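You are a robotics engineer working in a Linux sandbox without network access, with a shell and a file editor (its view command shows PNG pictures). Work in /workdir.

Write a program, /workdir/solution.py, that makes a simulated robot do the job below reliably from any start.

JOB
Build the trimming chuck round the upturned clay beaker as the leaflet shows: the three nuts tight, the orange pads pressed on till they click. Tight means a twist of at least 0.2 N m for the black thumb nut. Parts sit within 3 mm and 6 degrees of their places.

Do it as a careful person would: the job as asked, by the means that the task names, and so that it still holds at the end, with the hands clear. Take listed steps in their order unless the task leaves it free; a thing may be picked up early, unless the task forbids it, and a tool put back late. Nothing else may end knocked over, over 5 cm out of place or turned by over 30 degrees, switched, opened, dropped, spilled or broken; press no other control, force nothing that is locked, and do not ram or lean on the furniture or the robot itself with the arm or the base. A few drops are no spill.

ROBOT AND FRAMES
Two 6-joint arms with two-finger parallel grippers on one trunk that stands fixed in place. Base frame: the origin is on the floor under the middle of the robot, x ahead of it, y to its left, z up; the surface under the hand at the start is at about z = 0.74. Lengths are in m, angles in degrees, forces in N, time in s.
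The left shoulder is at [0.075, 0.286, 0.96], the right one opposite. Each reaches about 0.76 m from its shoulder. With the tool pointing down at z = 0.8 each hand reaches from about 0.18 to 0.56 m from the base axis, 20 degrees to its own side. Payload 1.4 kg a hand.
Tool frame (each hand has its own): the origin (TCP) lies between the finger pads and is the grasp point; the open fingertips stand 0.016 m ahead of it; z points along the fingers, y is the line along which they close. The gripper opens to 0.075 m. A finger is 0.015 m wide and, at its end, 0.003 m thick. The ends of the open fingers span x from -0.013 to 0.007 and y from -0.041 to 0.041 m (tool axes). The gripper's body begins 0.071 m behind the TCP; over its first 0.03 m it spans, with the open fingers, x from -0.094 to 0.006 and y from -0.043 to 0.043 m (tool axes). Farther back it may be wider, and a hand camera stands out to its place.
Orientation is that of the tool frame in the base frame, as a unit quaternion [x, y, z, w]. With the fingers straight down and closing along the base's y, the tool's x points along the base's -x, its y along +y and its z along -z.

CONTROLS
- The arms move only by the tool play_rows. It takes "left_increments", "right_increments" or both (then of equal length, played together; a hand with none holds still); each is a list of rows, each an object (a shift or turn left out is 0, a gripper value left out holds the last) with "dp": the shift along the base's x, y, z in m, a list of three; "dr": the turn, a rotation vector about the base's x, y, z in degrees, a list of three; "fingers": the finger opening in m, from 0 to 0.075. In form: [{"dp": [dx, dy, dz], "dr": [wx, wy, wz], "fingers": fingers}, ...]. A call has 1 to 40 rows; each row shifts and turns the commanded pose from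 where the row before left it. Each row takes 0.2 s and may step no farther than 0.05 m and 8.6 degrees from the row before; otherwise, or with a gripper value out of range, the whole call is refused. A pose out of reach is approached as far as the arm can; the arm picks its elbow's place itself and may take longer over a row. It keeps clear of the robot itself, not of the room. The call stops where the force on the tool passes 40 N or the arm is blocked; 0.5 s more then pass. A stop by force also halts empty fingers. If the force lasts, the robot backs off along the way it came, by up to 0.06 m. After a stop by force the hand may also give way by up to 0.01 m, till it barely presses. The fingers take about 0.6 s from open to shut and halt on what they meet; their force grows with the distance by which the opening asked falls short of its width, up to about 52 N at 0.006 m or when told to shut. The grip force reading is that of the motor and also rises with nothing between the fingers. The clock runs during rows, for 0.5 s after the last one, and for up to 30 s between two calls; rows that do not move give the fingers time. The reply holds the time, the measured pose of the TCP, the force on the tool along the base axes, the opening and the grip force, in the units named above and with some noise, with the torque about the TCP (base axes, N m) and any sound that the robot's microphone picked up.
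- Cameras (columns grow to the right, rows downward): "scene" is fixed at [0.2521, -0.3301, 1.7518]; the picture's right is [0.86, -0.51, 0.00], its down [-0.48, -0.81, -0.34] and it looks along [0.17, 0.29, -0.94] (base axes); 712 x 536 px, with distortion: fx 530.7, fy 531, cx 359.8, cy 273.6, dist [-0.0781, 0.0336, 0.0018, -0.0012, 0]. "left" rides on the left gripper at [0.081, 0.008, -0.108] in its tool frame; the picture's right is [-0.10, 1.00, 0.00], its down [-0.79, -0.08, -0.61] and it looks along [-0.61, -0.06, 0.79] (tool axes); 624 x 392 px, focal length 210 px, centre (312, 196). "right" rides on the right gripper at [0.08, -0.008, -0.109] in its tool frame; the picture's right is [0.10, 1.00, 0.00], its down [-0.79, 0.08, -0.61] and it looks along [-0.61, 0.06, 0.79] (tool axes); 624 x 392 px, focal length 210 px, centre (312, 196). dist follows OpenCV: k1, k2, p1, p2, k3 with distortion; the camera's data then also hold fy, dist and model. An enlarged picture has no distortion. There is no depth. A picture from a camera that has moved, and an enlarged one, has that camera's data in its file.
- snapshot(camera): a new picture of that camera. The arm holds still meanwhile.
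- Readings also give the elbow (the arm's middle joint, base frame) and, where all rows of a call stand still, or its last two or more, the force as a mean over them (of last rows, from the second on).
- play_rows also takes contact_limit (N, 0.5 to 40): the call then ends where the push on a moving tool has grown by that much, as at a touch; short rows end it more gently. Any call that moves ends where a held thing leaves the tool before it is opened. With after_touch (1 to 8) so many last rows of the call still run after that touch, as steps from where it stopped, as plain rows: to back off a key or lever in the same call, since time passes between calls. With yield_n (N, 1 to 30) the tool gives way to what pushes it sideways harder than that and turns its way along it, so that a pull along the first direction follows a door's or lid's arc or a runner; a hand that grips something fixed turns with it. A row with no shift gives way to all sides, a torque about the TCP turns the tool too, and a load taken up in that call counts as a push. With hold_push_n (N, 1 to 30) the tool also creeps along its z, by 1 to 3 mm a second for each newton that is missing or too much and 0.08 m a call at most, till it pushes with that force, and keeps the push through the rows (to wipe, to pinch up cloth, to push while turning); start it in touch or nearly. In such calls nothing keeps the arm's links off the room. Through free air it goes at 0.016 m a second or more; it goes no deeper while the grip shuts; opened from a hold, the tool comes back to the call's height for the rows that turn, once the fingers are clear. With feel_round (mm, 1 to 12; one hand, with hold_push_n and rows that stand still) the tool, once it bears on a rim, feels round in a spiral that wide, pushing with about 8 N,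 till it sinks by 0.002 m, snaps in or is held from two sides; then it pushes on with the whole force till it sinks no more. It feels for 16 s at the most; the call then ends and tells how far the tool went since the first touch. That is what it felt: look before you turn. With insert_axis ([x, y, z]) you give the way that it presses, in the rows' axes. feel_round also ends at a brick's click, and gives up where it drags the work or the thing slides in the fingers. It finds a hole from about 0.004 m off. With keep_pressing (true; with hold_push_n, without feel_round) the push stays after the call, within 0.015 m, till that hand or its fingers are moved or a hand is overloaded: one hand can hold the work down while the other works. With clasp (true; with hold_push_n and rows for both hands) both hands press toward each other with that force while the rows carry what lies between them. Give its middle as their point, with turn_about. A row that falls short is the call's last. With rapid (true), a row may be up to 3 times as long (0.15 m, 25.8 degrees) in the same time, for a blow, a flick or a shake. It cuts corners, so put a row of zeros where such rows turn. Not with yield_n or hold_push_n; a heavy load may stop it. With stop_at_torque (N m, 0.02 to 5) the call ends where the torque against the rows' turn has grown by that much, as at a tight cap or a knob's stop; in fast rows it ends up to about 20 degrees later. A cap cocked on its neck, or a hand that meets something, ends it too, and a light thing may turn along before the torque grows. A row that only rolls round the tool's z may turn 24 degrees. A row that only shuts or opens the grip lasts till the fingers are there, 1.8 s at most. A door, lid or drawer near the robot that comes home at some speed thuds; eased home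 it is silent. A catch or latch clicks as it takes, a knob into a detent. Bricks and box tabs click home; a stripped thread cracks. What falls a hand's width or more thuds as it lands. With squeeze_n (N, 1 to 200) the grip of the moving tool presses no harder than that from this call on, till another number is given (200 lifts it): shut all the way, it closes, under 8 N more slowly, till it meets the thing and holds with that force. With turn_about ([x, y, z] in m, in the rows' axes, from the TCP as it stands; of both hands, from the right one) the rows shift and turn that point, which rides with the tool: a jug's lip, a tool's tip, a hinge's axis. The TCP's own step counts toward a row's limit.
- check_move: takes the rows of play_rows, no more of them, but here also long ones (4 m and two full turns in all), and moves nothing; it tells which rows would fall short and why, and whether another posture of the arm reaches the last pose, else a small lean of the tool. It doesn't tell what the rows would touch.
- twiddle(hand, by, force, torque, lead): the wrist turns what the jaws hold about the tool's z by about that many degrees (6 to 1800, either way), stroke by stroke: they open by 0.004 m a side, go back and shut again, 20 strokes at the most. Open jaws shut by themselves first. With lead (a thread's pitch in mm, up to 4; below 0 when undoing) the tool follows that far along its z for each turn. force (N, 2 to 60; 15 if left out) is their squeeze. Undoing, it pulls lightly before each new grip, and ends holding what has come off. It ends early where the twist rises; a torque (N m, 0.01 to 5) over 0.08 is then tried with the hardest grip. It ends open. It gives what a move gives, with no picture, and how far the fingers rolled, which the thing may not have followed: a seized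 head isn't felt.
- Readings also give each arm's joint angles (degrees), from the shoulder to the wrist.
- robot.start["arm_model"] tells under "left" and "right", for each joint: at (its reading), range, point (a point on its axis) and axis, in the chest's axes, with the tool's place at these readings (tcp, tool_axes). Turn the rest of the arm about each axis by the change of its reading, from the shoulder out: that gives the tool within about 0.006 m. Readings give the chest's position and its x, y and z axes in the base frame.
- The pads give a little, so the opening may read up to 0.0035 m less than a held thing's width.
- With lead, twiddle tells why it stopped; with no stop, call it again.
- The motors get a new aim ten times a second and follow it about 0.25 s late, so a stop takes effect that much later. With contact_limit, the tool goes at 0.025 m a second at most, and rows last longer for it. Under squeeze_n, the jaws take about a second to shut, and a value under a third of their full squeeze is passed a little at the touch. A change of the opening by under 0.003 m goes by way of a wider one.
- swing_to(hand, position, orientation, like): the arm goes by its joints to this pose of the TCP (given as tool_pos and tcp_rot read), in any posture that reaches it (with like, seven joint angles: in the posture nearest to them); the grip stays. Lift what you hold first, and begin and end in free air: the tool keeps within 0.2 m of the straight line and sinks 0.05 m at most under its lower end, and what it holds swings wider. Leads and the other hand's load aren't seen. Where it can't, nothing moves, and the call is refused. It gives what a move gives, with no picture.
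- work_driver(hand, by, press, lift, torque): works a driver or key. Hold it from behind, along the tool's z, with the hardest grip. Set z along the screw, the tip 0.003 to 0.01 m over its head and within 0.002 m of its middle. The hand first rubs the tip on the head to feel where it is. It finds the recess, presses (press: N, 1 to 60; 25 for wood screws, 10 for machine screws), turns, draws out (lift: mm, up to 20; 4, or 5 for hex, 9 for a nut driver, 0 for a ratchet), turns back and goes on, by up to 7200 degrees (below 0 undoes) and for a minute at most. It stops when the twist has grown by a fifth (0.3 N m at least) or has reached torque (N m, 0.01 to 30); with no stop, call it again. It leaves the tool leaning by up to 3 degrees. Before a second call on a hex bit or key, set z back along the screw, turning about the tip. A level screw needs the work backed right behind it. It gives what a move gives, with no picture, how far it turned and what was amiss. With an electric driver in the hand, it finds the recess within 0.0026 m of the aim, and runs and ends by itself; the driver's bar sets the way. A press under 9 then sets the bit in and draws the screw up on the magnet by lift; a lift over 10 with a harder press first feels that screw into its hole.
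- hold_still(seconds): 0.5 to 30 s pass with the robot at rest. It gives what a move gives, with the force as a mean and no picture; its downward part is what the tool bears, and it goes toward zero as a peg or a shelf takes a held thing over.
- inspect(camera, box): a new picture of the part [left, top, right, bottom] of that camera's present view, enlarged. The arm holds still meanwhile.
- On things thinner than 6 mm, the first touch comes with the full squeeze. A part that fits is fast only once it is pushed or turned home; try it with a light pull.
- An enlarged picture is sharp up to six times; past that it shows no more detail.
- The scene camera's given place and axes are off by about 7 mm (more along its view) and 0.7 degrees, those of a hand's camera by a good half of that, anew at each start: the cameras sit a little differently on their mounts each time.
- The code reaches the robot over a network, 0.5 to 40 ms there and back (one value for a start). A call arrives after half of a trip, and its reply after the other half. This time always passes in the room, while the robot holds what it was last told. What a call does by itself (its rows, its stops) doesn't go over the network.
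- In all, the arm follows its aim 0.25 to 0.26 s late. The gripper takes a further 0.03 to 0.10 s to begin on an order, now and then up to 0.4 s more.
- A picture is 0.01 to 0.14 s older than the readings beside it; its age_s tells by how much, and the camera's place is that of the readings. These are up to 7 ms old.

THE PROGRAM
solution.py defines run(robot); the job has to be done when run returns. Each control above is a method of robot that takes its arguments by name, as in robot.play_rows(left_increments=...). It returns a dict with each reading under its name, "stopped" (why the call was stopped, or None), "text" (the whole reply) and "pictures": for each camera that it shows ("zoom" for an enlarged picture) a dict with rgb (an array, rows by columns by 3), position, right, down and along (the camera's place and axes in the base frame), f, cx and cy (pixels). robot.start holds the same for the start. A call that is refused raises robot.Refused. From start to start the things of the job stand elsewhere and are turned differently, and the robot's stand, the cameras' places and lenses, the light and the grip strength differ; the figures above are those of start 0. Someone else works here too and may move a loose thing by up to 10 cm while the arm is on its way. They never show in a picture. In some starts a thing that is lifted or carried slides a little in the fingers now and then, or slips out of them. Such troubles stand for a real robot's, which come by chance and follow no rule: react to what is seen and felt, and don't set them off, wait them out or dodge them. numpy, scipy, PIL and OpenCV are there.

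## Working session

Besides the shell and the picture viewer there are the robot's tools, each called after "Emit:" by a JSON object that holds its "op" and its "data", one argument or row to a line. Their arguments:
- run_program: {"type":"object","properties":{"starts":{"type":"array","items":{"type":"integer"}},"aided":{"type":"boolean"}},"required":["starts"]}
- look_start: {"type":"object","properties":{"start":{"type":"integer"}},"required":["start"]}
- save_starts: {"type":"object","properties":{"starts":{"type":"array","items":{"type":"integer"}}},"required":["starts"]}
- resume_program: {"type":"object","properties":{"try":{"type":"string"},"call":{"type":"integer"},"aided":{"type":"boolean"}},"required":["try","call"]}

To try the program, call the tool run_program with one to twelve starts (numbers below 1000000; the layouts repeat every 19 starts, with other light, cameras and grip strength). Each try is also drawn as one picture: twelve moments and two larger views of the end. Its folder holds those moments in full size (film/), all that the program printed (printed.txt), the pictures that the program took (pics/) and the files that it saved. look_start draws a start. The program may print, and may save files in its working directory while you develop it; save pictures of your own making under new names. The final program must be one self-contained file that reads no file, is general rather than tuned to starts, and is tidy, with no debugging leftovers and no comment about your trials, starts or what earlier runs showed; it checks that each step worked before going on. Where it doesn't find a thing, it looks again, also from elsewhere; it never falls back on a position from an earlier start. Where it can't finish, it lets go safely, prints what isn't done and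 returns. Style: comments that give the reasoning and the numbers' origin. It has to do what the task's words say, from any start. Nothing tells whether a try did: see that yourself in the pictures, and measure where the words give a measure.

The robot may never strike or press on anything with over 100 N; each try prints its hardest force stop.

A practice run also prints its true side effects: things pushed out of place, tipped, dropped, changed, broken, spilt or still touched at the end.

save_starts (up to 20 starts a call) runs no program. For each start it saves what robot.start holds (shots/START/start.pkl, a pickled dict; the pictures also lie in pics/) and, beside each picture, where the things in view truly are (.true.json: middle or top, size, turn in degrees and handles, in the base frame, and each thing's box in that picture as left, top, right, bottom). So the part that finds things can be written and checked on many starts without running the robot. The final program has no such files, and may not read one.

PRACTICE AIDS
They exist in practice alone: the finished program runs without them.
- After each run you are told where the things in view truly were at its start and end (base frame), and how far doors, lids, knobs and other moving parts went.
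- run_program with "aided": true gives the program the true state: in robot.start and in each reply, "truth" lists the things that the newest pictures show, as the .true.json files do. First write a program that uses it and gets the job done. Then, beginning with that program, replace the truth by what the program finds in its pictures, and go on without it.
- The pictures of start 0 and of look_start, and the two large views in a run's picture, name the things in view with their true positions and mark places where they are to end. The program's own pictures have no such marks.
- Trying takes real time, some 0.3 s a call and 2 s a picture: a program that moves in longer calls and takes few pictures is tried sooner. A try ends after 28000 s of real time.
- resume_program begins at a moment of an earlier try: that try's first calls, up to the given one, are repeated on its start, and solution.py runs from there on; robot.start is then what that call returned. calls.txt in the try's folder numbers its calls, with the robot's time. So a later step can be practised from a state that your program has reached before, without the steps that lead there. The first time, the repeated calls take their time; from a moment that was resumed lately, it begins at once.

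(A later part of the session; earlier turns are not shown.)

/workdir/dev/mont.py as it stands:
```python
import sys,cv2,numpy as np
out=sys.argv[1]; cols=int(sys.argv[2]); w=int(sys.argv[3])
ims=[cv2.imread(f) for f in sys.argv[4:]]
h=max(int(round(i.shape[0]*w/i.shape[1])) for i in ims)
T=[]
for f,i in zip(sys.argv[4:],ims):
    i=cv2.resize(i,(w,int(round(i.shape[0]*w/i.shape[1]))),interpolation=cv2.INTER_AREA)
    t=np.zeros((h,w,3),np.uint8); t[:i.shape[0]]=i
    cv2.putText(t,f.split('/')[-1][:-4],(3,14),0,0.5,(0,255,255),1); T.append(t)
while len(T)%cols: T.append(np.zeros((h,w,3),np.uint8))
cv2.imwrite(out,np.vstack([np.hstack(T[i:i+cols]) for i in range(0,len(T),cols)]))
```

View /workdir/tmp/b.png

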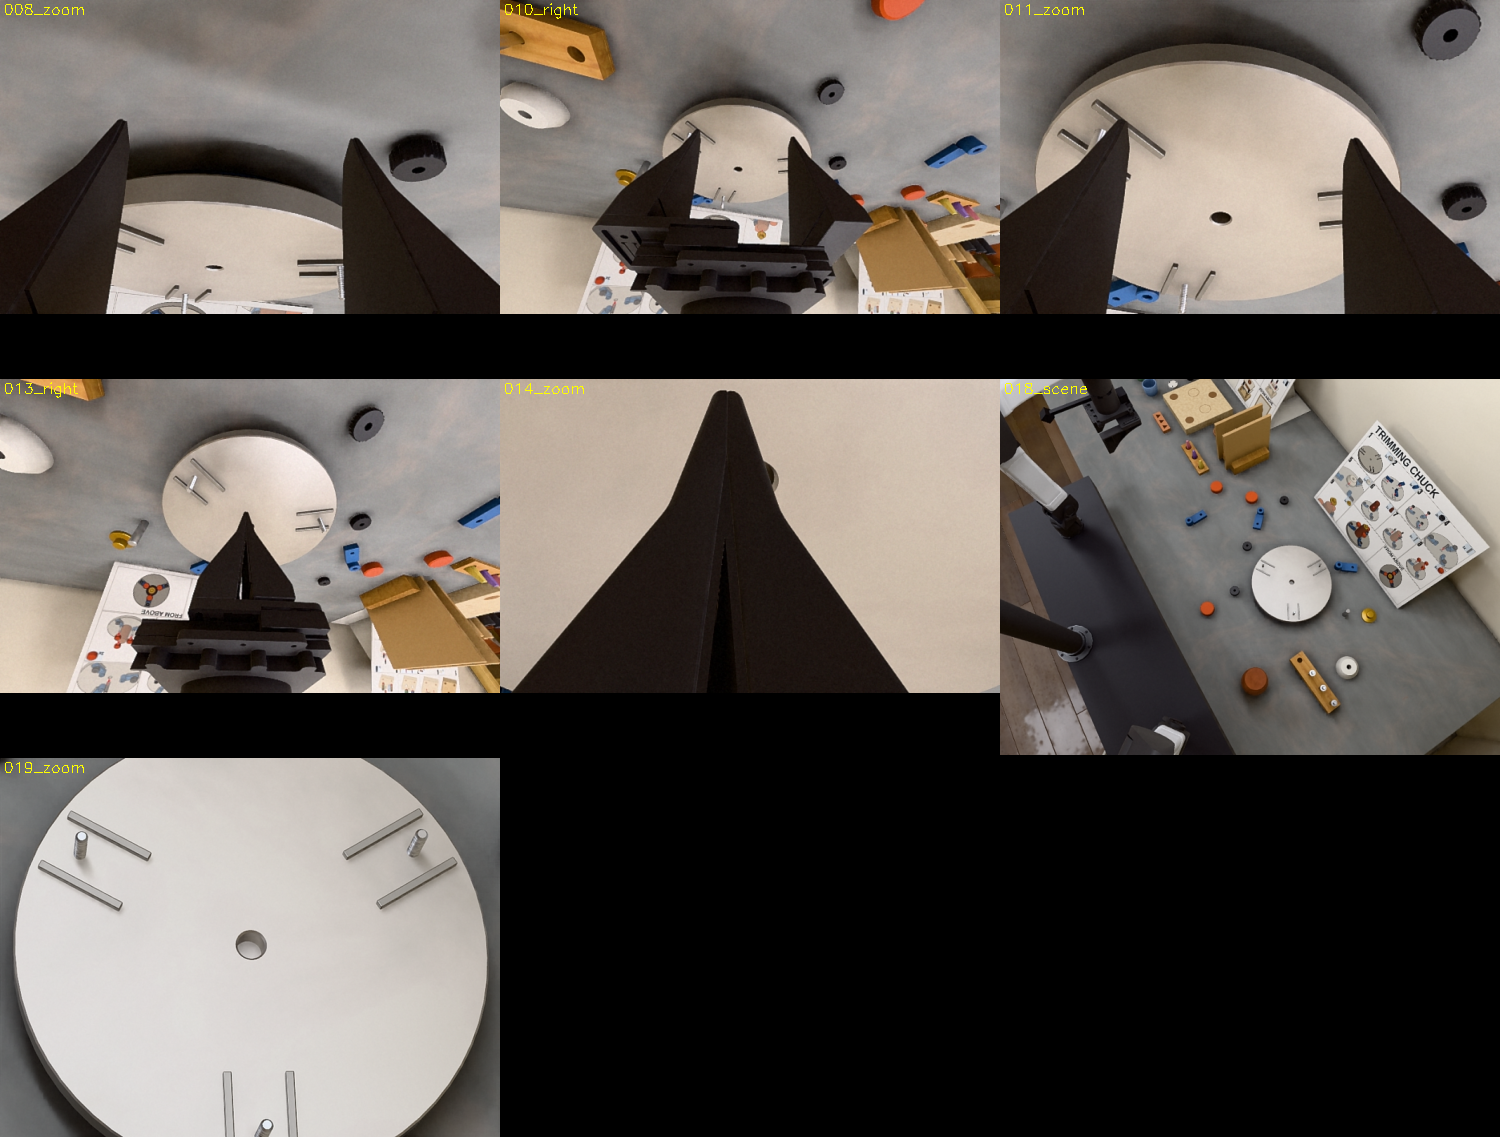

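```bash
cd /workdir/runs/004_start0/pics; python3 /workdir/dev/mont.py /workdir/tmp/b.png 3 500 02[0-6]*.png; cat 020_zoom.json 014_zoom.json
```

```text
{"position": [0.2521, -0.3301, 1.7518], "right": [0.86, -0.5103, 0.0], "down": [-0.4795, -0.808, -0.3425], "along": [0.1748, 0.2945, -0.9395], "f": 4704.2, "cx": 291.4, "cy": 924.1, "age_s": 0.026}{"position": [0.3569, -0.1743, 0.9425], "right": [-0.3509, 0.9363, -0.0177], "down": [0.6226, 0.2475, 0.7424], "along": [0.6995, 0.2495, -0.6696], "f": 1248.3, "cx": 312.0, "cy": 196.0, "age_s": 0.05}
```

View /workdir/tmp/b.png

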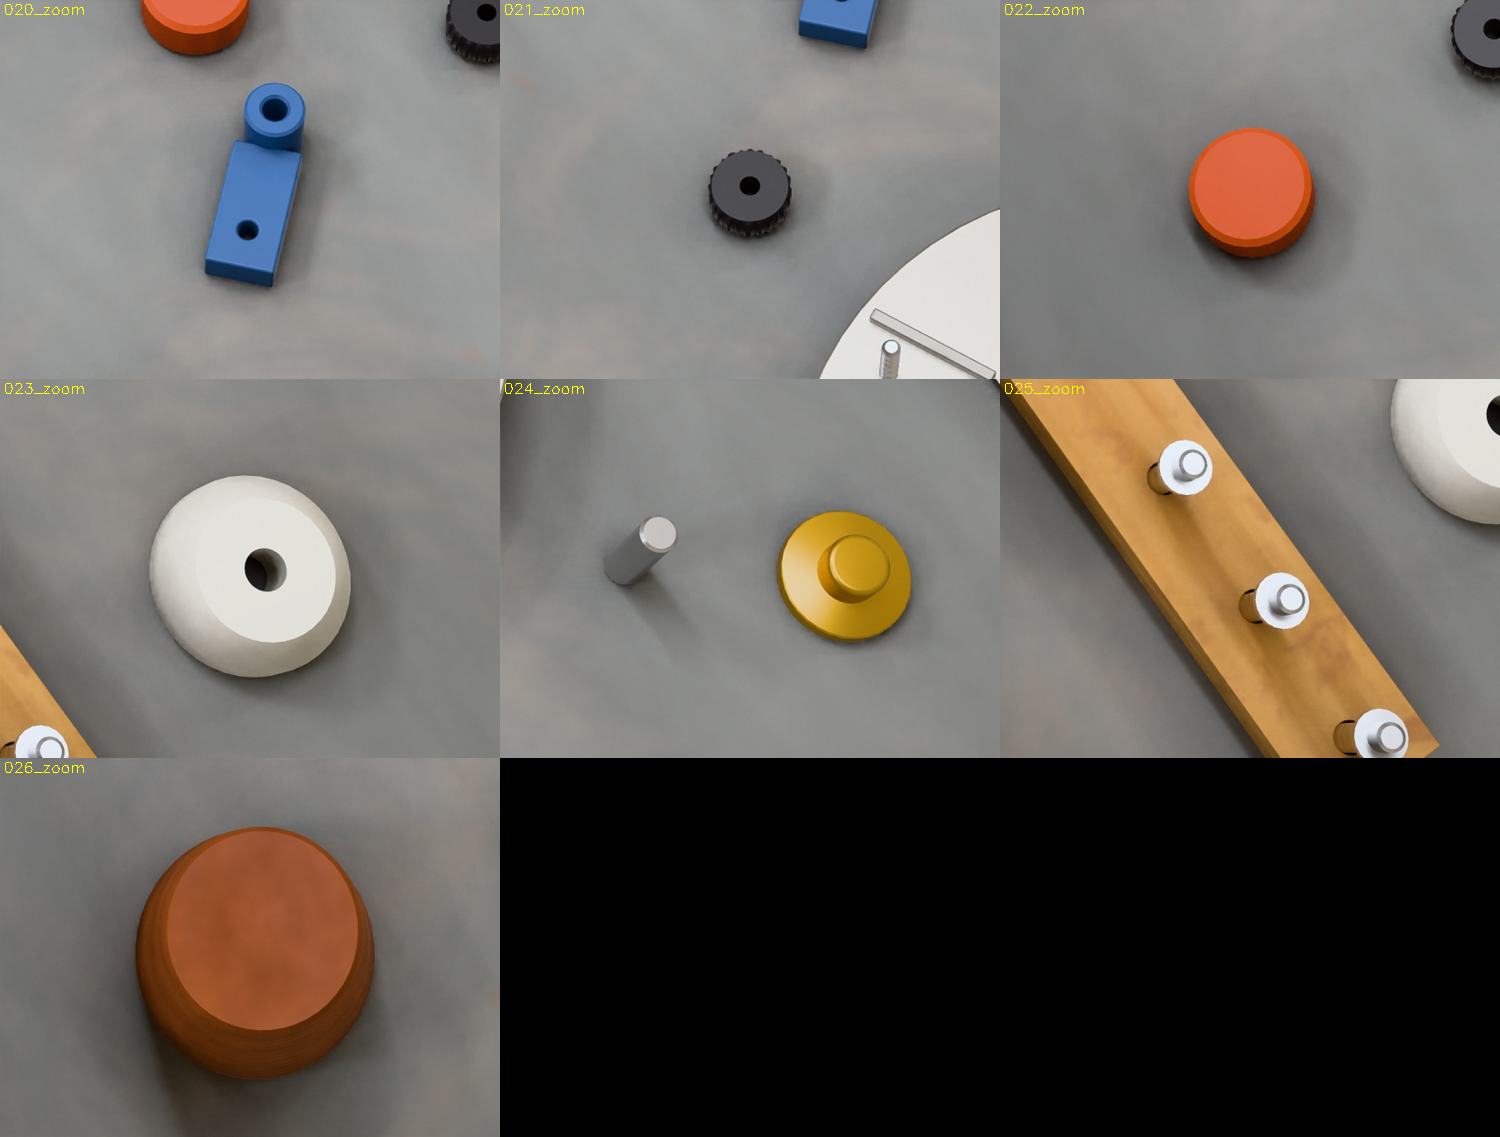

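```bash
cd /workdir; cat > dev/x.py <<'E'
import numpy as np, os, time, pickle
from scipy.spatial.transform import Rotation as Rot
def pose(r,h): return np.array(r[h+'_tool_pos']), Rot.from_quat(r[h+'_tcp_rot']).as_matrix()
def ori(yaw,pitch,roll=0):
    return Rot.from_euler('z',yaw,degrees=True).as_matrix()@Rot.from_euler('y',-pitch,degrees=True).as_matrix()@np.diag([-1.,1,-1])@Rot.from_euler('z',roll,degrees=True).as_matrix()
class X:
    def __init__(s,robot):
        s.robot=robot; s.cmd={h:pose(robot.start,h) for h in ('left','right')}
    def go(s,h,p,R=None,f=None,step=0.03,**k):
        p=np.array(p,float); p0,R0=s.cmd[h]
        if R is None: R=R0
        w=np.degrees(Rot.from_matrix(R@R0.T).as_rotvec())
        n=int(min(40,max(1,np.ceil(np.linalg.norm(p-p0)/step),np.ceil(np.linalg.norm(w)/8))))
        rows=[{'dp':((p-p0)/n).tolist(),'dr':(w/n).tolist()} for i in range(n)]
        if f is not None: rows[0]['fingers']=f
        r=s.robot.play_rows(**{h+'_increments':rows},**k)
        s.cmd[h]=(p,R)
        pp,RR=pose(r,h)
        if r['stopped']: s.cmd[h]=(pp,RR)
        print('go',p,'err',((pp-p)*1000).round(1),np.degrees(Rot.from_matrix(RR@R.T).as_rotvec()).round(2),r['stopped'],r[h+'_ft_force'],r[h+'_gripper_width'],r[h+'_joint angles'],[l for l in r['text'].split('\n') if not l.startswith(('left','right','chest','time_s'))])
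        return r
def tr(r,name):
    return [(t['centre'],t['yaw'],t['tilt']) for t in r['truth'] if name in t['name']]
E
cat > solution.py <<'E'
import sys; sys.path.insert(0,'/workdir/dev')
from x import *
def run(robot):
    x=X(robot); go=x.go
    go('left',[0.25,0.40,1.0],ori(0,0))
    go('right',[0.36,-0.18,0.92],ori(20,20))
    go('right',[0.38,-0.18,0.80],ori(20,48))
    robot.snapshot(camera='right')
    robot.inspect(camera='right',box=[200,100,424,260])
    go('right',[0.38,-0.18,0.92],ori(20,20))
    go('right',[0.36,-0.42,0.92],ori(-10,20))
    go('right',[0.37,-0.42,0.82],ori(10,40))
    robot.snapshot(camera='right')
    robot.inspect(camera='right',box=[220,120,400,240])
    go('right',[0.40,-0.42,0.92],ori(0,20))
    go('right',[0.52,-0.28,0.90],ori(0,30))
    go('right',[0.56,-0.29,0.79],ori(0,42))
    robot.snapshot(camera='right')
    robot.inspect(camera='right',box=[240,130,390,230])
    go('right',[0.56,-0.29,0.88],ori(0,30))
    go('right',[0.39,-0.20,0.88],ori(20,10),0.0)
    go('right',[0.39,-0.20,0.775])
    print(tr(robot.snapshot(camera='scene'),'plate'))
    go('right',[0.44,-0.165,0.775],contact_limit=20,step=0.005)
    print(tr(robot.snapshot(camera='scene'),'plate'))
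    go('right',[0.39,-0.20,0.775])
    go('right',[0.39,-0.20,0.85])
    go('right',[0.44,-0.16,0.85])
    go('right',[0.44,-0.16,0.78],contact_limit=8,step=0.005)
    p=x.cmd['right'][0]
    go('right',p+[0,0,0.005])
    go('right',p+[0.04,-0.05,0.005],contact_limit=15,step=0.005)
    print(tr(robot.snapshot(camera='scene'),'plate'))
    robot.snapshot(camera='right')
    go('right',p+[0,0,0.1])
    print(tr(robot.snapshot(camera='scene'),'plate'))
E
```

```text
(no output)
```

Emit:
{"op": "run_program", "data": {
  "starts": [0],
  "aided": true
}}

```text
start 0: the program ran to its end; ended at 35 s after 31 calls; force stops 0; side effects: none; picture: runs/005_start0/film.png
truly, at the start (base frame, m): chuck plate middle [0.513, -0.115, 0.77], turned -90.0 degrees; centre pin middle [0.598, -0.263, 0.763], turned 0.0 degrees; centring cone middle [0.519, -0.387, 0.752], turned 78.0 degrees; leather-hard beaker middle [0.29, -0.29, 0.792], turned 79.0 degrees; trimming spinner middle [0.656, -0.302, 0.749], turned 128.0 degrees; chuck slider middle [0.682, -0.15, 0.751], turned -37.0 degrees; chuck rod middle [0.421, -0.349, 0.781], turned -86.0 degrees; chuck slider middle [0.544, 0.112, 0.751], turned -133.0 degrees; chuck rod middle [0.424, -0.393, 0.781], turned -86.0 degrees; chuck slider middle [0.379, 0.211, 0.751], turned 5.0 degrees; chuck rod middle [0.427, -0.437, 0.781], turned -86.0 degrees; black thumb nut middle [0.467, 0.051, 0.747], turned 68.0 degrees; chuck pad middle [0.562, 0.186, 0.749], turned -111.0 degrees; black thumb nut middle [0.645, 0.127, 0.747], turned -64.0 degrees; chuck pad middle [0.276, -0.056, 0.749], turned -100.0 degrees; black thumb nut middle [0.367, -0.05, 0.747], turned 24.0 degrees
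truly, at the end (base frame, m): chuck plate middle [0.513, -0.115, 0.77], turned -90.0 degrees; centre pin middle [0.598, -0.263, 0.763], turned 0.0 degrees; centring cone middle [0.519, -0.387, 0.752], turned 78.0 degrees; leather-hard beaker middle [0.29, -0.29, 0.792], turned 79.0 degrees; trimming spinner middle [0.656, -0.302, 0.749], turned 128.0 degrees; chuck slider middle [0.682, -0.15, 0.751], turned -37.0 degrees; chuck rod middle [0.421, -0.349, 0.781], turned -86.0 degrees; chuck slider middle [0.544, 0.112, 0.751], turned -133.0 degrees; chuck rod middle [0.424, -0.393, 0.781], turned -86.0 degrees; chuck slider middle [0.379, 0.211, 0.751], turned 5.0 degrees; chuck rod middle [0.427, -0.437, 0.781], turned -86.0 degrees; black thumb nut middle [0.467, 0.051, 0.747], turned 68.0 degrees; chuck pad middle [0.562, 0.186, 0.749], turned -111.0 degrees; black thumb nut middle [0.645, 0.127, 0.747], turned -64.0 degrees; chuck pad middle [0.276, -0.056, 0.749], turned -100.0 degrees; black thumb nut middle [0.367, -0.05, 0.747], turned 24.0 degrees
.2] [ 0.03 -0.14  0.01] None [0.2, -0.5, 2.3] 0.075 [-29.6, 8.7, 0.0, 141.7, -3.5, 65.7, -32.4] []
go [ 0.4  -0.42  0.92] err [-2.2 -1.5  0.2] [-0.25 -0.15  0.07] None [-3.9, 1.0, -0.4] 0.075 [-20.6, 11.7, 0.0, 105.1, 44.1, 83.2, -19.6] []
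go [ 0.52 -0.28  0.9 ] err [-2.3 -0.8  0. ] [-0.01  0.09  0.47] None [-4.2, -0.3, 0.7] 0.075 [2.6, 25.5, 0.0, 93.9, 30.7, 91.1, 1.8] []
go [ 0.56 -0.29  0.79] err [-0.4  0.4 -1.7] [-0.07 -0.09 -0.15] None [0.0, -0.5, 1.7] 0.075 [1.5, 38.7, 0.0, 107.5, -8.2, 91.2, 1.2] []
go [ 0.56 -0.29  0.88] err [-0.5  0.6 -0.1] [-0.03 -0.02  0.11] None [-7.3, 0.1, -0.7] 0.075 [1.3, 35.6, 0.0, 83.0, 31.4, 90.6, 1.1] []
go [ 0.39 -0.2   0.88] err [ 2.5 -1.   1. ] [-0.03  0.09  0.  ] None [4.5, 1.3, 0.2] 0.0 [16.8, 20.1, 0.0, 102.8, 47.2, 89.5, -3.2] []
go [ 0.39  -0.2    0.775] err [ 0.8 -0.5  0.1] [-0.   -0.02 -0.11] None [0.5, -0.2, 2.3] 0.0 [16.9, 31.3, 0.0, 113.6, 25.1, 89.5, -3.0] []
[([0.513, -0.115, 0.77], -90.0, 0)]
go [ 0.44  -0.165  0.775] err [-30.1 -19.5   2.4] [-4.71  6.72  0.1 ] None [-8.2, -7.4, 6.0] 0.0 [19.3, 41.1, 0.0, 96.3, 40.5, 92.1, -0.9] []
[([0.513, -0.115, 0.77], -90.0, 0)]
go [ 0.39  -0.2    0.775] err [-0.6  0.3 -0.8] [-0.17  0.31 -0.25] None [4.6, 1.7, -1.8] 0.0 [17.1, 31.5, 0.0, 113.7, 25.2, 89.7, -2.7] []
go [ 0.39 -0.2   0.85] err [-0.6 -0.3 -0.4] [-0.26  0.18 -0.26] None [-0.5, -0.1, -2.4] 0.0 [17.0, 22.2, 0.0, 107.5, 40.5, 89.7, -2.7] []
go [ 0.44 -0.16  0.85] err [-1.6 -0.4  1.2] [0.21 0.02 0.02] None [-5.9, -2.6, -0.3] 0.0 [20.2, 33.8, 0.0, 89.3, 46.9, 89.9, 0.1] []
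go [ 0.44 -0.16  0.78] err [-1.5  0.5 13.2] [0.19 0.13 0.02] stopped in row 14 (right hand): the force on the tool changed by as much as was asked; the commanded pose now lies on the row's line, as far along as the tool got [-1.4, -0.6, 0.6] 0.0 [20.3, 39.4, 0.0, 94.5, 36.2, 89.9, 0.2] ["stopped in row 14 (right hand): the force on the tool changed by as much as was asked; the commanded pose now lies on the row's line, as far along as the tool got"]
go [ 0.4385 -0.1595  0.7982] err [-0.1  0.  -2.3] [-0.02  0.11  0.  ] None [-2.9, -0.6, -0.1] 0.0 [20.2, 39.1, 0.0, 94.2, 36.9, 89.8, 0.2] []
go [ 0.4785 -0.2095  0.7982] err [-14.6  18.5   0.2] [ 4.45  3.59 -0.7 ] None [-6.9, 6.9, -1.8] 0.0 [13.1, 43.9, 0.0, 85.3, 43.4, 83.6, -5.3] []
[([0.513, -0.115, 0.77], -90.0, 0)]
go [ 0.4385 -0.1595  0.8932] err [-0.4 -0.3 -1.2] [-0.03  0.11  0.11] None [-0.4, 0.0, -2.5] 0.0 [20.3, 31.5, 0.0, 83.3, 55.3, 89.8, 0.2] []
[([0.513, -0.115, 0.77], -90.0, 0)]
```

```bash
cd /workdir/runs/005_start0/; head -9 printed.txt; cd pics; ls; python3 /workdir/dev/mont.py /workdir/tmp/b.png 2 624 $(ls 0*.png | grep -v ^000 | grep -v scene)
```

```text
go [0.25 0.4  1.  ] err [ 0.5  0.1 -1. ] [0.34 0.11 0.  ] None [-1.1, -1.3, -2.2] 0.075 [-22.9, -3.7, 0.0, 103.9, 79.7, 90.3, -22.9] []
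go [ 0.36 -0.18  0.92] err [0.4 1.  1.4] [ 0.02  0.14 -0.36] None [1.2, 0.7, 1.6] 0.075 [22.0, 4.1, 0.0, 113.7, 42.3, 90.7, 2.3] []
go [ 0.38 -0.18  0.8 ] err [1.  1.7 0.8] [ 0.04 -0.18 -0.2 ] None [0.5, -0.2, 2.6] 0.075 [21.1, 12.6, 0.0, 153.8, -34.6, 90.9, 0.9] []
go [ 0.38 -0.18  0.92] err [-0.6  1.1  1.1] [-0.02 -0.11  0.1 ] None [-3.1, -0.5, -1.5] 0.075 [20.8, 7.7, 0.0, 109.8, 42.4, 90.3, 0.7] []
go [ 0.36 -0.42  0.92] err [ 0.9 -1.5  1.4] [0.01 0.11 0.09] None [3.9, -2.3, 0.9] 0.075 [-22.6, 4.4, 0.0, 113.3, 42.8, 85.7, -11.9] []
go [ 0.37 -0.42  0.82] err [ 0.2 -2.4 -0.2] [ 0.03 -0.14  0.01] None [0.2, -0.5, 2.3] 0.075 [-29.6, 8.7, 0.0, 141.7, -3.5, 65.7, -32.4] []
go [ 0.4  -0.42  0.92] err [-2.2 -1.5  0.2] [-0.25 -0.15  0.07] None [-3.9, 1.0, -0.4] 0.075 [-20.6, 11.7, 0.0, 105.1, 44.1, 83.2, -19.6] []
go [ 0.52 -0.28  0.9 ] err [-2.3 -0.8  0. ] [-0.01  0.09  0.47] None [-4.2, -0.3, 0.7] 0.075 [2.6, 25.5, 0.0, 93.9, 30.7, 91.1, 1.8] []
go [ 0.56 -0.29  0.79] err [-0.4  0.4 -1.7] [-0.07 -0.09 -0.15] None [0.0, -0.5, 1.7] 0.075 [1.5, 38.7, 0.0, 107.5, -8.2, 91.2, 1.2] []
000_left.json
000_left.png
000_right.json
000_right.png
000_scene.json
000_scene.png
005_right.json
005_right.png
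006_zoom.json
006_zoom.png
011_right.json
011_right.png
012_zoom.json
012_zoom.png
016_right.json
016_right.png
017_zoom.json
017_zoom.png
022_scene.json
022_scene.png
024_scene.json
024_scene.png
032_scene.json
032_scene.png
033_right.json
033_right.png
035_scene.json
035_scene.png
```

View /workdir/tmp/b.png

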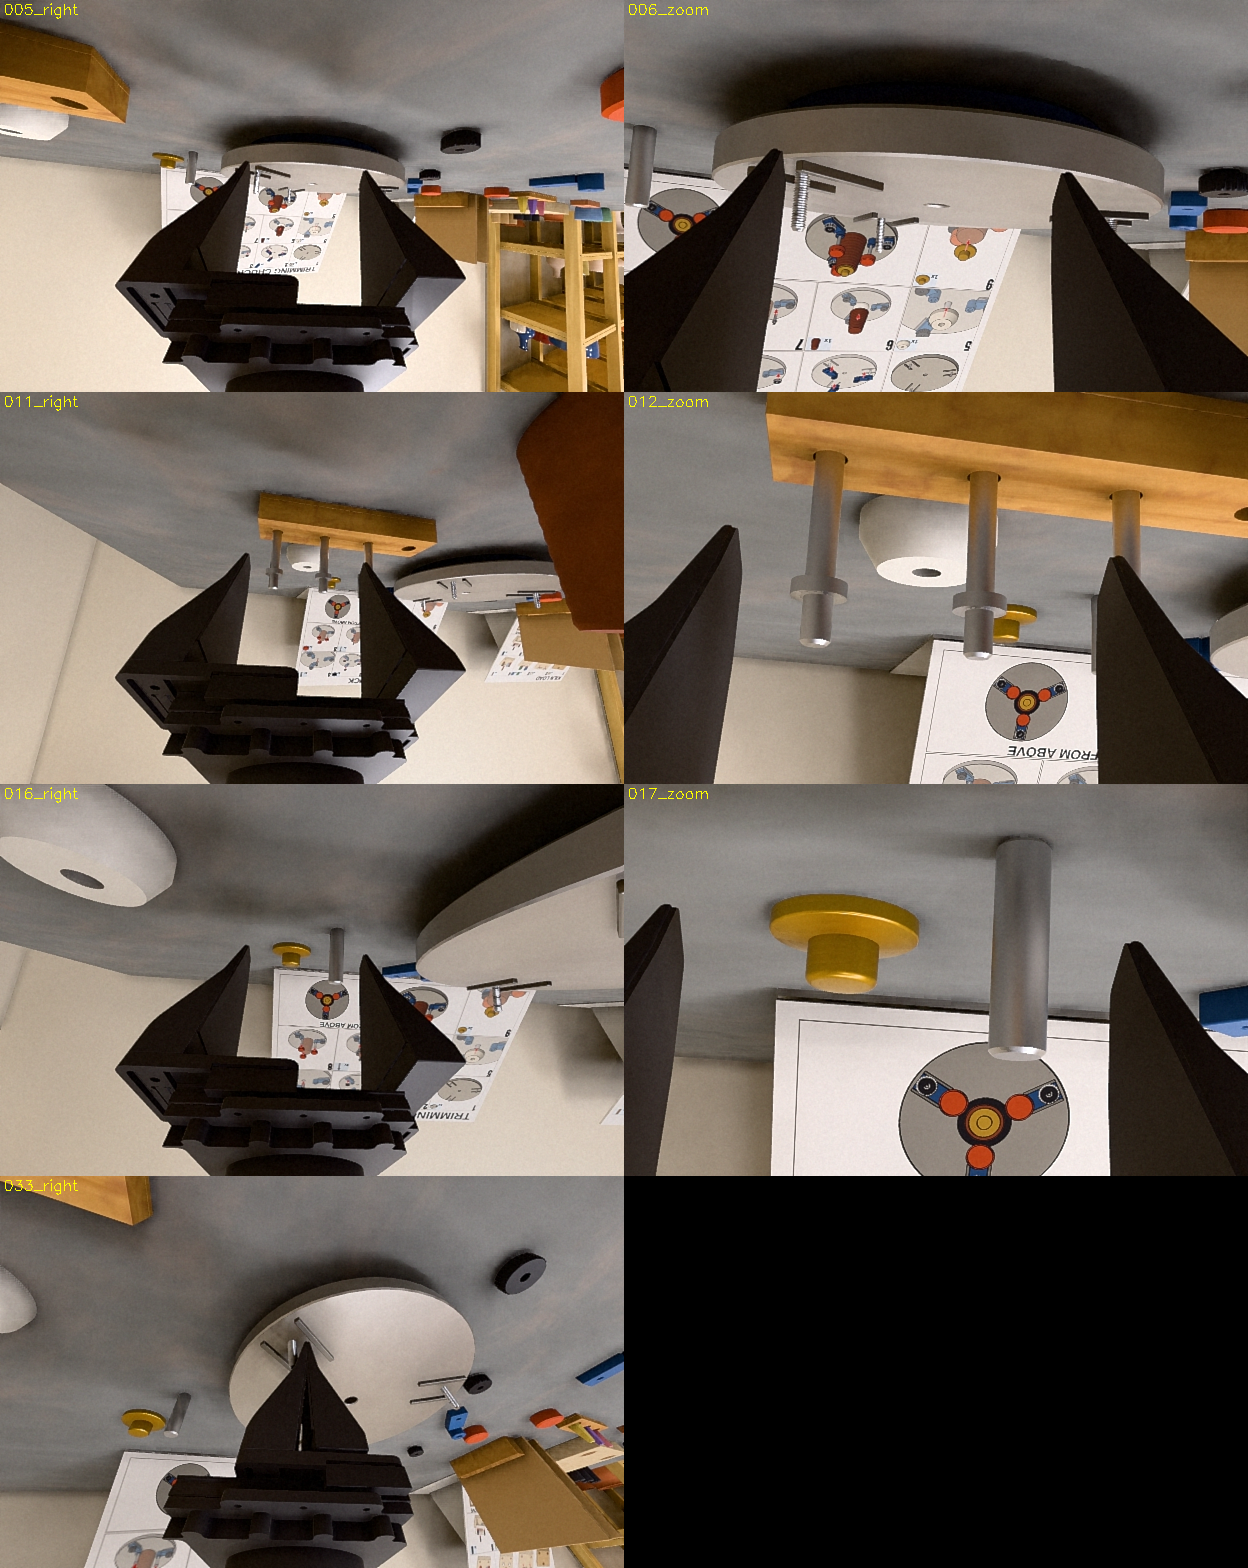

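```bash
cd /workdir
cat > solution.py <<'E'
import sys; sys.path.insert(0,'/workdir/dev')
from x import *
def run(robot):
    x=X(robot); go=x.go
    log=[]
    def shot(cam,box,r,tag):
        t=time.time()
        s=robot.inspect(camera=cam,box=box)
        p=s['pictures']['zoom']
        print(tag,round(time.time()-t,2),s['text'],p['rgb'].shape,p['f'],p['cx'],p['cy'])
        log.append((tag,cam,p,{k:v for k,v in r.items() if k not in('pictures','text')}))
    r=go('left',[0.35,0.25,0.95],ori(-30,10))
    r=go('right',[0.2,-0.5,1.0],ori(-40,0))
    shot('scene',[0,0,712,536],r,'full')
    shot('scene',[335,230,495,350],r,'plate')
    for h in ('left','right'):
        shot(h,[0,0,624,392],r,'hand')
        shot(h,[200,120,424,260],r,'hand')
    P=[([0.40,-0.16,0.92],20,0),([0.45,-0.14,0.88],20,0),([0.48,-0.14,0.88],20,15),([0.52,-0.12,0.88],20,30),([0.56,-0.11,0.88],20,42),
       ([0.60,-0.11,0.86],20,45),([0.56,-0.11,0.88],50,40),([0.56,-0.11,0.88],20,42),([0.56,-0.11,0.88],-10,40),([0.56,-0.11,0.88],20,42),
       ([0.49,-0.08,0.88],-40,20),([0.48,-0.14,0.88],20,15),([0.50,-0.17,0.88],70,20),([0.48,-0.14,0.88],20,15),([0.48,-0.14,0.91],20,15),([0.48,-0.14,0.88],20,15),([0.48,-0.14,0.85],20,15),([0.48,-0.14,0.88],20,15)]
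    for p,a,b in P:
        r=go('right',p,ori(a,b))
        shot('right',[130,20,494,250],r,'pose')
    r=go('left',[0.42,0.02,0.90],ori(-70,30))
    shot('left',[0,0,624,392],r,'other')
    shot('left',[200,130,424,270],r,'other')
    shot('scene',[300,230,480,380],r,'other')
    r=go('right',[0.50,-0.14,0.86],ori(20,35))
    shot('left',[0,0,624,392],r,'other')
    r=go('right',[0.50,-0.14,0.86],ori(20,35),0.02)
    shot('left',[200,130,424,270],r,'other')
    r=go('right',[0.2,-0.5,1.0],ori(-40,0),0.075)
    for p,a,b in [([0.42,0.02,0.90],-70,30),([0.45,0.0,0.88],-50,30),([0.48,-0.03,0.88],-40,35),([0.45,0.0,0.90],-90,30)]:
        r=go('left',p,ori(a,b))
        shot('left',[130,20,494,250],r,'pose')
    pickle.dump(log,open('log.pkl','wb'))
E
```

```text
(no output)
```

Emit:
{"op": "run_program", "data": {
  "starts": [0]
}}

```text
start 0: the program ran to its end; ended at 43 s after 61 calls; force stops 0; side effects: none; picture: runs/006_start0/film.png
truly, at the start (base frame, m): chuck plate middle [0.513, -0.115, 0.77], turned -90.0 degrees; centre pin middle [0.598, -0.263, 0.763], turned 0.0 degrees; centring cone middle [0.519, -0.387, 0.752], turned 78.0 degrees; leather-hard beaker middle [0.29, -0.29, 0.792], turned 79.0 degrees; trimming spinner middle [0.656, -0.302, 0.749], turned 128.0 degrees; chuck slider middle [0.682, -0.15, 0.751], turned -37.0 degrees; chuck rod middle [0.421, -0.349, 0.781], turned -86.0 degrees; chuck slider middle [0.544, 0.112, 0.751], turned -133.0 degrees; chuck rod middle [0.424, -0.393, 0.781], turned -86.0 degrees; chuck slider middle [0.379, 0.211, 0.751], turned 5.0 degrees; chuck rod middle [0.427, -0.437, 0.781], turned -86.0 degrees; black thumb nut middle [0.467, 0.051, 0.747], turned 68.0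 degrees; chuck pad middle [0.562, 0.186, 0.749], turned -111.0 degrees; black thumb nut middle [0.645, 0.127, 0.747], turned -64.0 degrees; chuck pad middle [0.276, -0.056, 0.749], turned -100.0 degrees; black thumb nut middle [0.367, -0.05, 0.747], turned 24.0 degrees
truly, at the end (base frame, m): chuck plate middle [0.513, -0.115, 0.77], turned -90.0 degrees; centre pin middle [0.598, -0.263, 0.763], turned 0.0 degrees; centring cone middle [0.519, -0.387, 0.752], turned 78.0 degrees; leather-hard beaker middle [0.29, -0.29, 0.792], turned 79.0 degrees; trimming spinner middle [0.656, -0.302, 0.749], turned 128.0 degrees; chuck slider middle [0.682, -0.15, 0.751], turned -37.0 degrees; chuck rod middle [0.421, -0.349, 0.781], turned -86.0 degrees; chuck slider middle [0.544, 0.112, 0.751], turned -133.0 degrees; chuck rod middle [0.424, -0.393, 0.781], turned -86.0 degrees; chuck slider middle [0.379, 0.211, 0.751], turned 5.0 degrees; chuck rod middle [0.427, -0.437, 0.781], turned -86.0 degrees; black thumb nut middle [0.467, 0.051, 0.747], turned 68.0 degrees; chuck pad middle [0.562, 0.186, 0.749], turned -111.0 degrees; black thumb nut middle [0.645, 0.127, 0.747], turned -64.0 degrees; chuck pad middle [0.276, -0.056, 0.749], turned -100.0 degrees; black thumb nut middle [0.367, -0.05, 0.747], turned 24.0 degrees
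 None [-0.1, 0.5, 1.7] 0.075 [21.2, 37.4, 0.0, 77.0, 50.5, 90.4, 0.7] []
pose 0.42 1.70 times; it has an f, cx and cy of its own (392, 624, 3) 358.2 312.0 300.0
go [ 0.48 -0.14  0.85] err [-1.2  0.7  0.3] [-0.11 -0.08  0.31] None [2.2, 0.9, 1.1] 0.075 [21.0, 39.1, 0.0, 81.1, 44.7, 90.2, 0.7] []
pose 0.42 1.70 times; it has an f, cx and cy of its own (392, 624, 3) 358.2 312.0 300.0
go [ 0.48 -0.14  0.88] err [-1.4  0.4 -2.6] [-0.11 -0.08  0.31] None [-1.3, -0.7, -2.2] 0.075 [21.0, 37.6, 0.0, 77.2, 50.2, 90.3, 0.7] []
pose 0.41 1.70 times; it has an f, cx and cy of its own (392, 624, 3) 358.2 312.0 300.0
go [0.42 0.02 0.9 ] err [-0.3  2.9  0.7] [-0.01  0.25  0.42] None [-3.5, 2.8, -0.6] 0.075 [34.3, 27.3, 0.0, 90.4, 37.3, 73.1, -31.4] []
other 0.85 1.00 times; it has an f, cx and cy of its own (392, 624, 3) 210.2 312.0 196.0
other 0.43 2.79 times; it has an f, cx and cy of its own (392, 624, 3) 585.5 312.0 184.9
other 0.77 3.57 times; it has an f, cx and cy of its own (539, 712, 3) 1895.8 246.7 156.4
go [ 0.5  -0.14  0.86] err [-0.6  0.7 -2.3] [ 0.11  0.17 -0.15] None [5.0, 2.0, -0.8] 0.075 [20.1, 27.5, 0.0, 103.2, 14.4, 89.9, 0.2] []
other 0.43 1.00 times; it has an f, cx and cy of its own (392, 624, 3) 210.2 312.0 196.0
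go [ 0.5  -0.14  0.86] err [-0.2  0.5 -1.4] [-0.18 -0.02  0.11] None [-0.8, -0.2, -1.1] 0.0199 [20.1, 27.4, 0.0, 103.2, 14.4, 90.1, -0.1] []
other 0.43 2.79 times; it has an f, cx and cy of its own (392, 624, 3) 585.5 312.0 184.9
go [ 0.2 -0.5  1. ] err [ 0.9  1.2 -1. ] [-0.01 -0.36  0.12] None [-2.2, 2.8, -2.0] 0.0745 [-52.5, 3.0, 0.0, 97.2, 79.5, 89.8, -12.7] []
go [0.42 0.02 0.9 ] err [-0.1  2.2  1.1] [-0.09  0.13  0.37] None [-1.3, 0.6, 0.1] 0.075 [34.4, 27.4, 0.0, 90.2, 37.3, 73.1, -31.4] []
pose 0.45 1.70 times; it has an f, cx and cy of its own (392, 624, 3) 358.2 312.0 300.0
go [0.45 0.   0.88] err [1.6 0.9 0. ] [-0.11  0.02  0.14] None [-5.0, 4.6, -0.5] 0.075 [36.1, 34.5, 0.0, 84.8, 31.4, 83.0, -12.0] []
pose 0.42 1.70 times; it has an f, cx and cy of its own (392, 624, 3) 358.2 312.0 300.0
go [ 0.48 -0.03  0.88] err [ 1.9  1.  -0.4] [-0.07  0.09 -0.13] None [-5.6, 3.9, -0.4] 0.075 [37.6, 39.7, 0.0, 78.1, 27.2, 88.5, -1.9] []
pose 0.4 1.70 times; it has an f, cx and cy of its own (392, 624, 3) 358.2 312.0 300.0
go [0.45 0.   0.9 ] err [ 0.2 -0.3  0. ] [ 0.18 -0.05  0.43] None [-6.4, 3.0, -2.2] 0.075 [33.3, 40.7, 0.0, 68.4, 53.1, 65.6, -52.4] []
pose 0.48 1.70 times; it has an f, cx and cy of its own (392, 624, 3) 358.2 312.0 300.0
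```

```bash
cd /workdir/runs/006_start0/; grep -E "^(full|plate|hand)" printed.txt; cd pics;  F=($(ls 0*.png | grep -v ^000)); python3 /workdir/dev/mont.py /workdir/tmp/b.png 2 624 ${F[5]} ${F[10]} ${F[24]} ${F[25]} ${F[26]} ${F[28]}
```

```text
full 0.84 0.96 times; it has an f, cx and cy of its own (539, 712, 3) 508.2 358.6 276.3
plate 0.6 4.42 times; it has an f, cx and cy of its own (539, 712, 3) 2348.3 109.6 196.6
hand 0.51 1.00 times; it has an f, cx and cy of its own (392, 624, 3) 210.2 312.0 196.0
hand 0.38 2.79 times; it has an f, cx and cy of its own (392, 624, 3) 585.5 312.0 212.7
hand 0.41 1.00 times; it has an f, cx and cy of its own (392, 624, 3) 210.2 312.0 196.0
hand 0.4 2.79 times; it has an f, cx and cy of its own (392, 624, 3) 585.5 312.0 212.7
```

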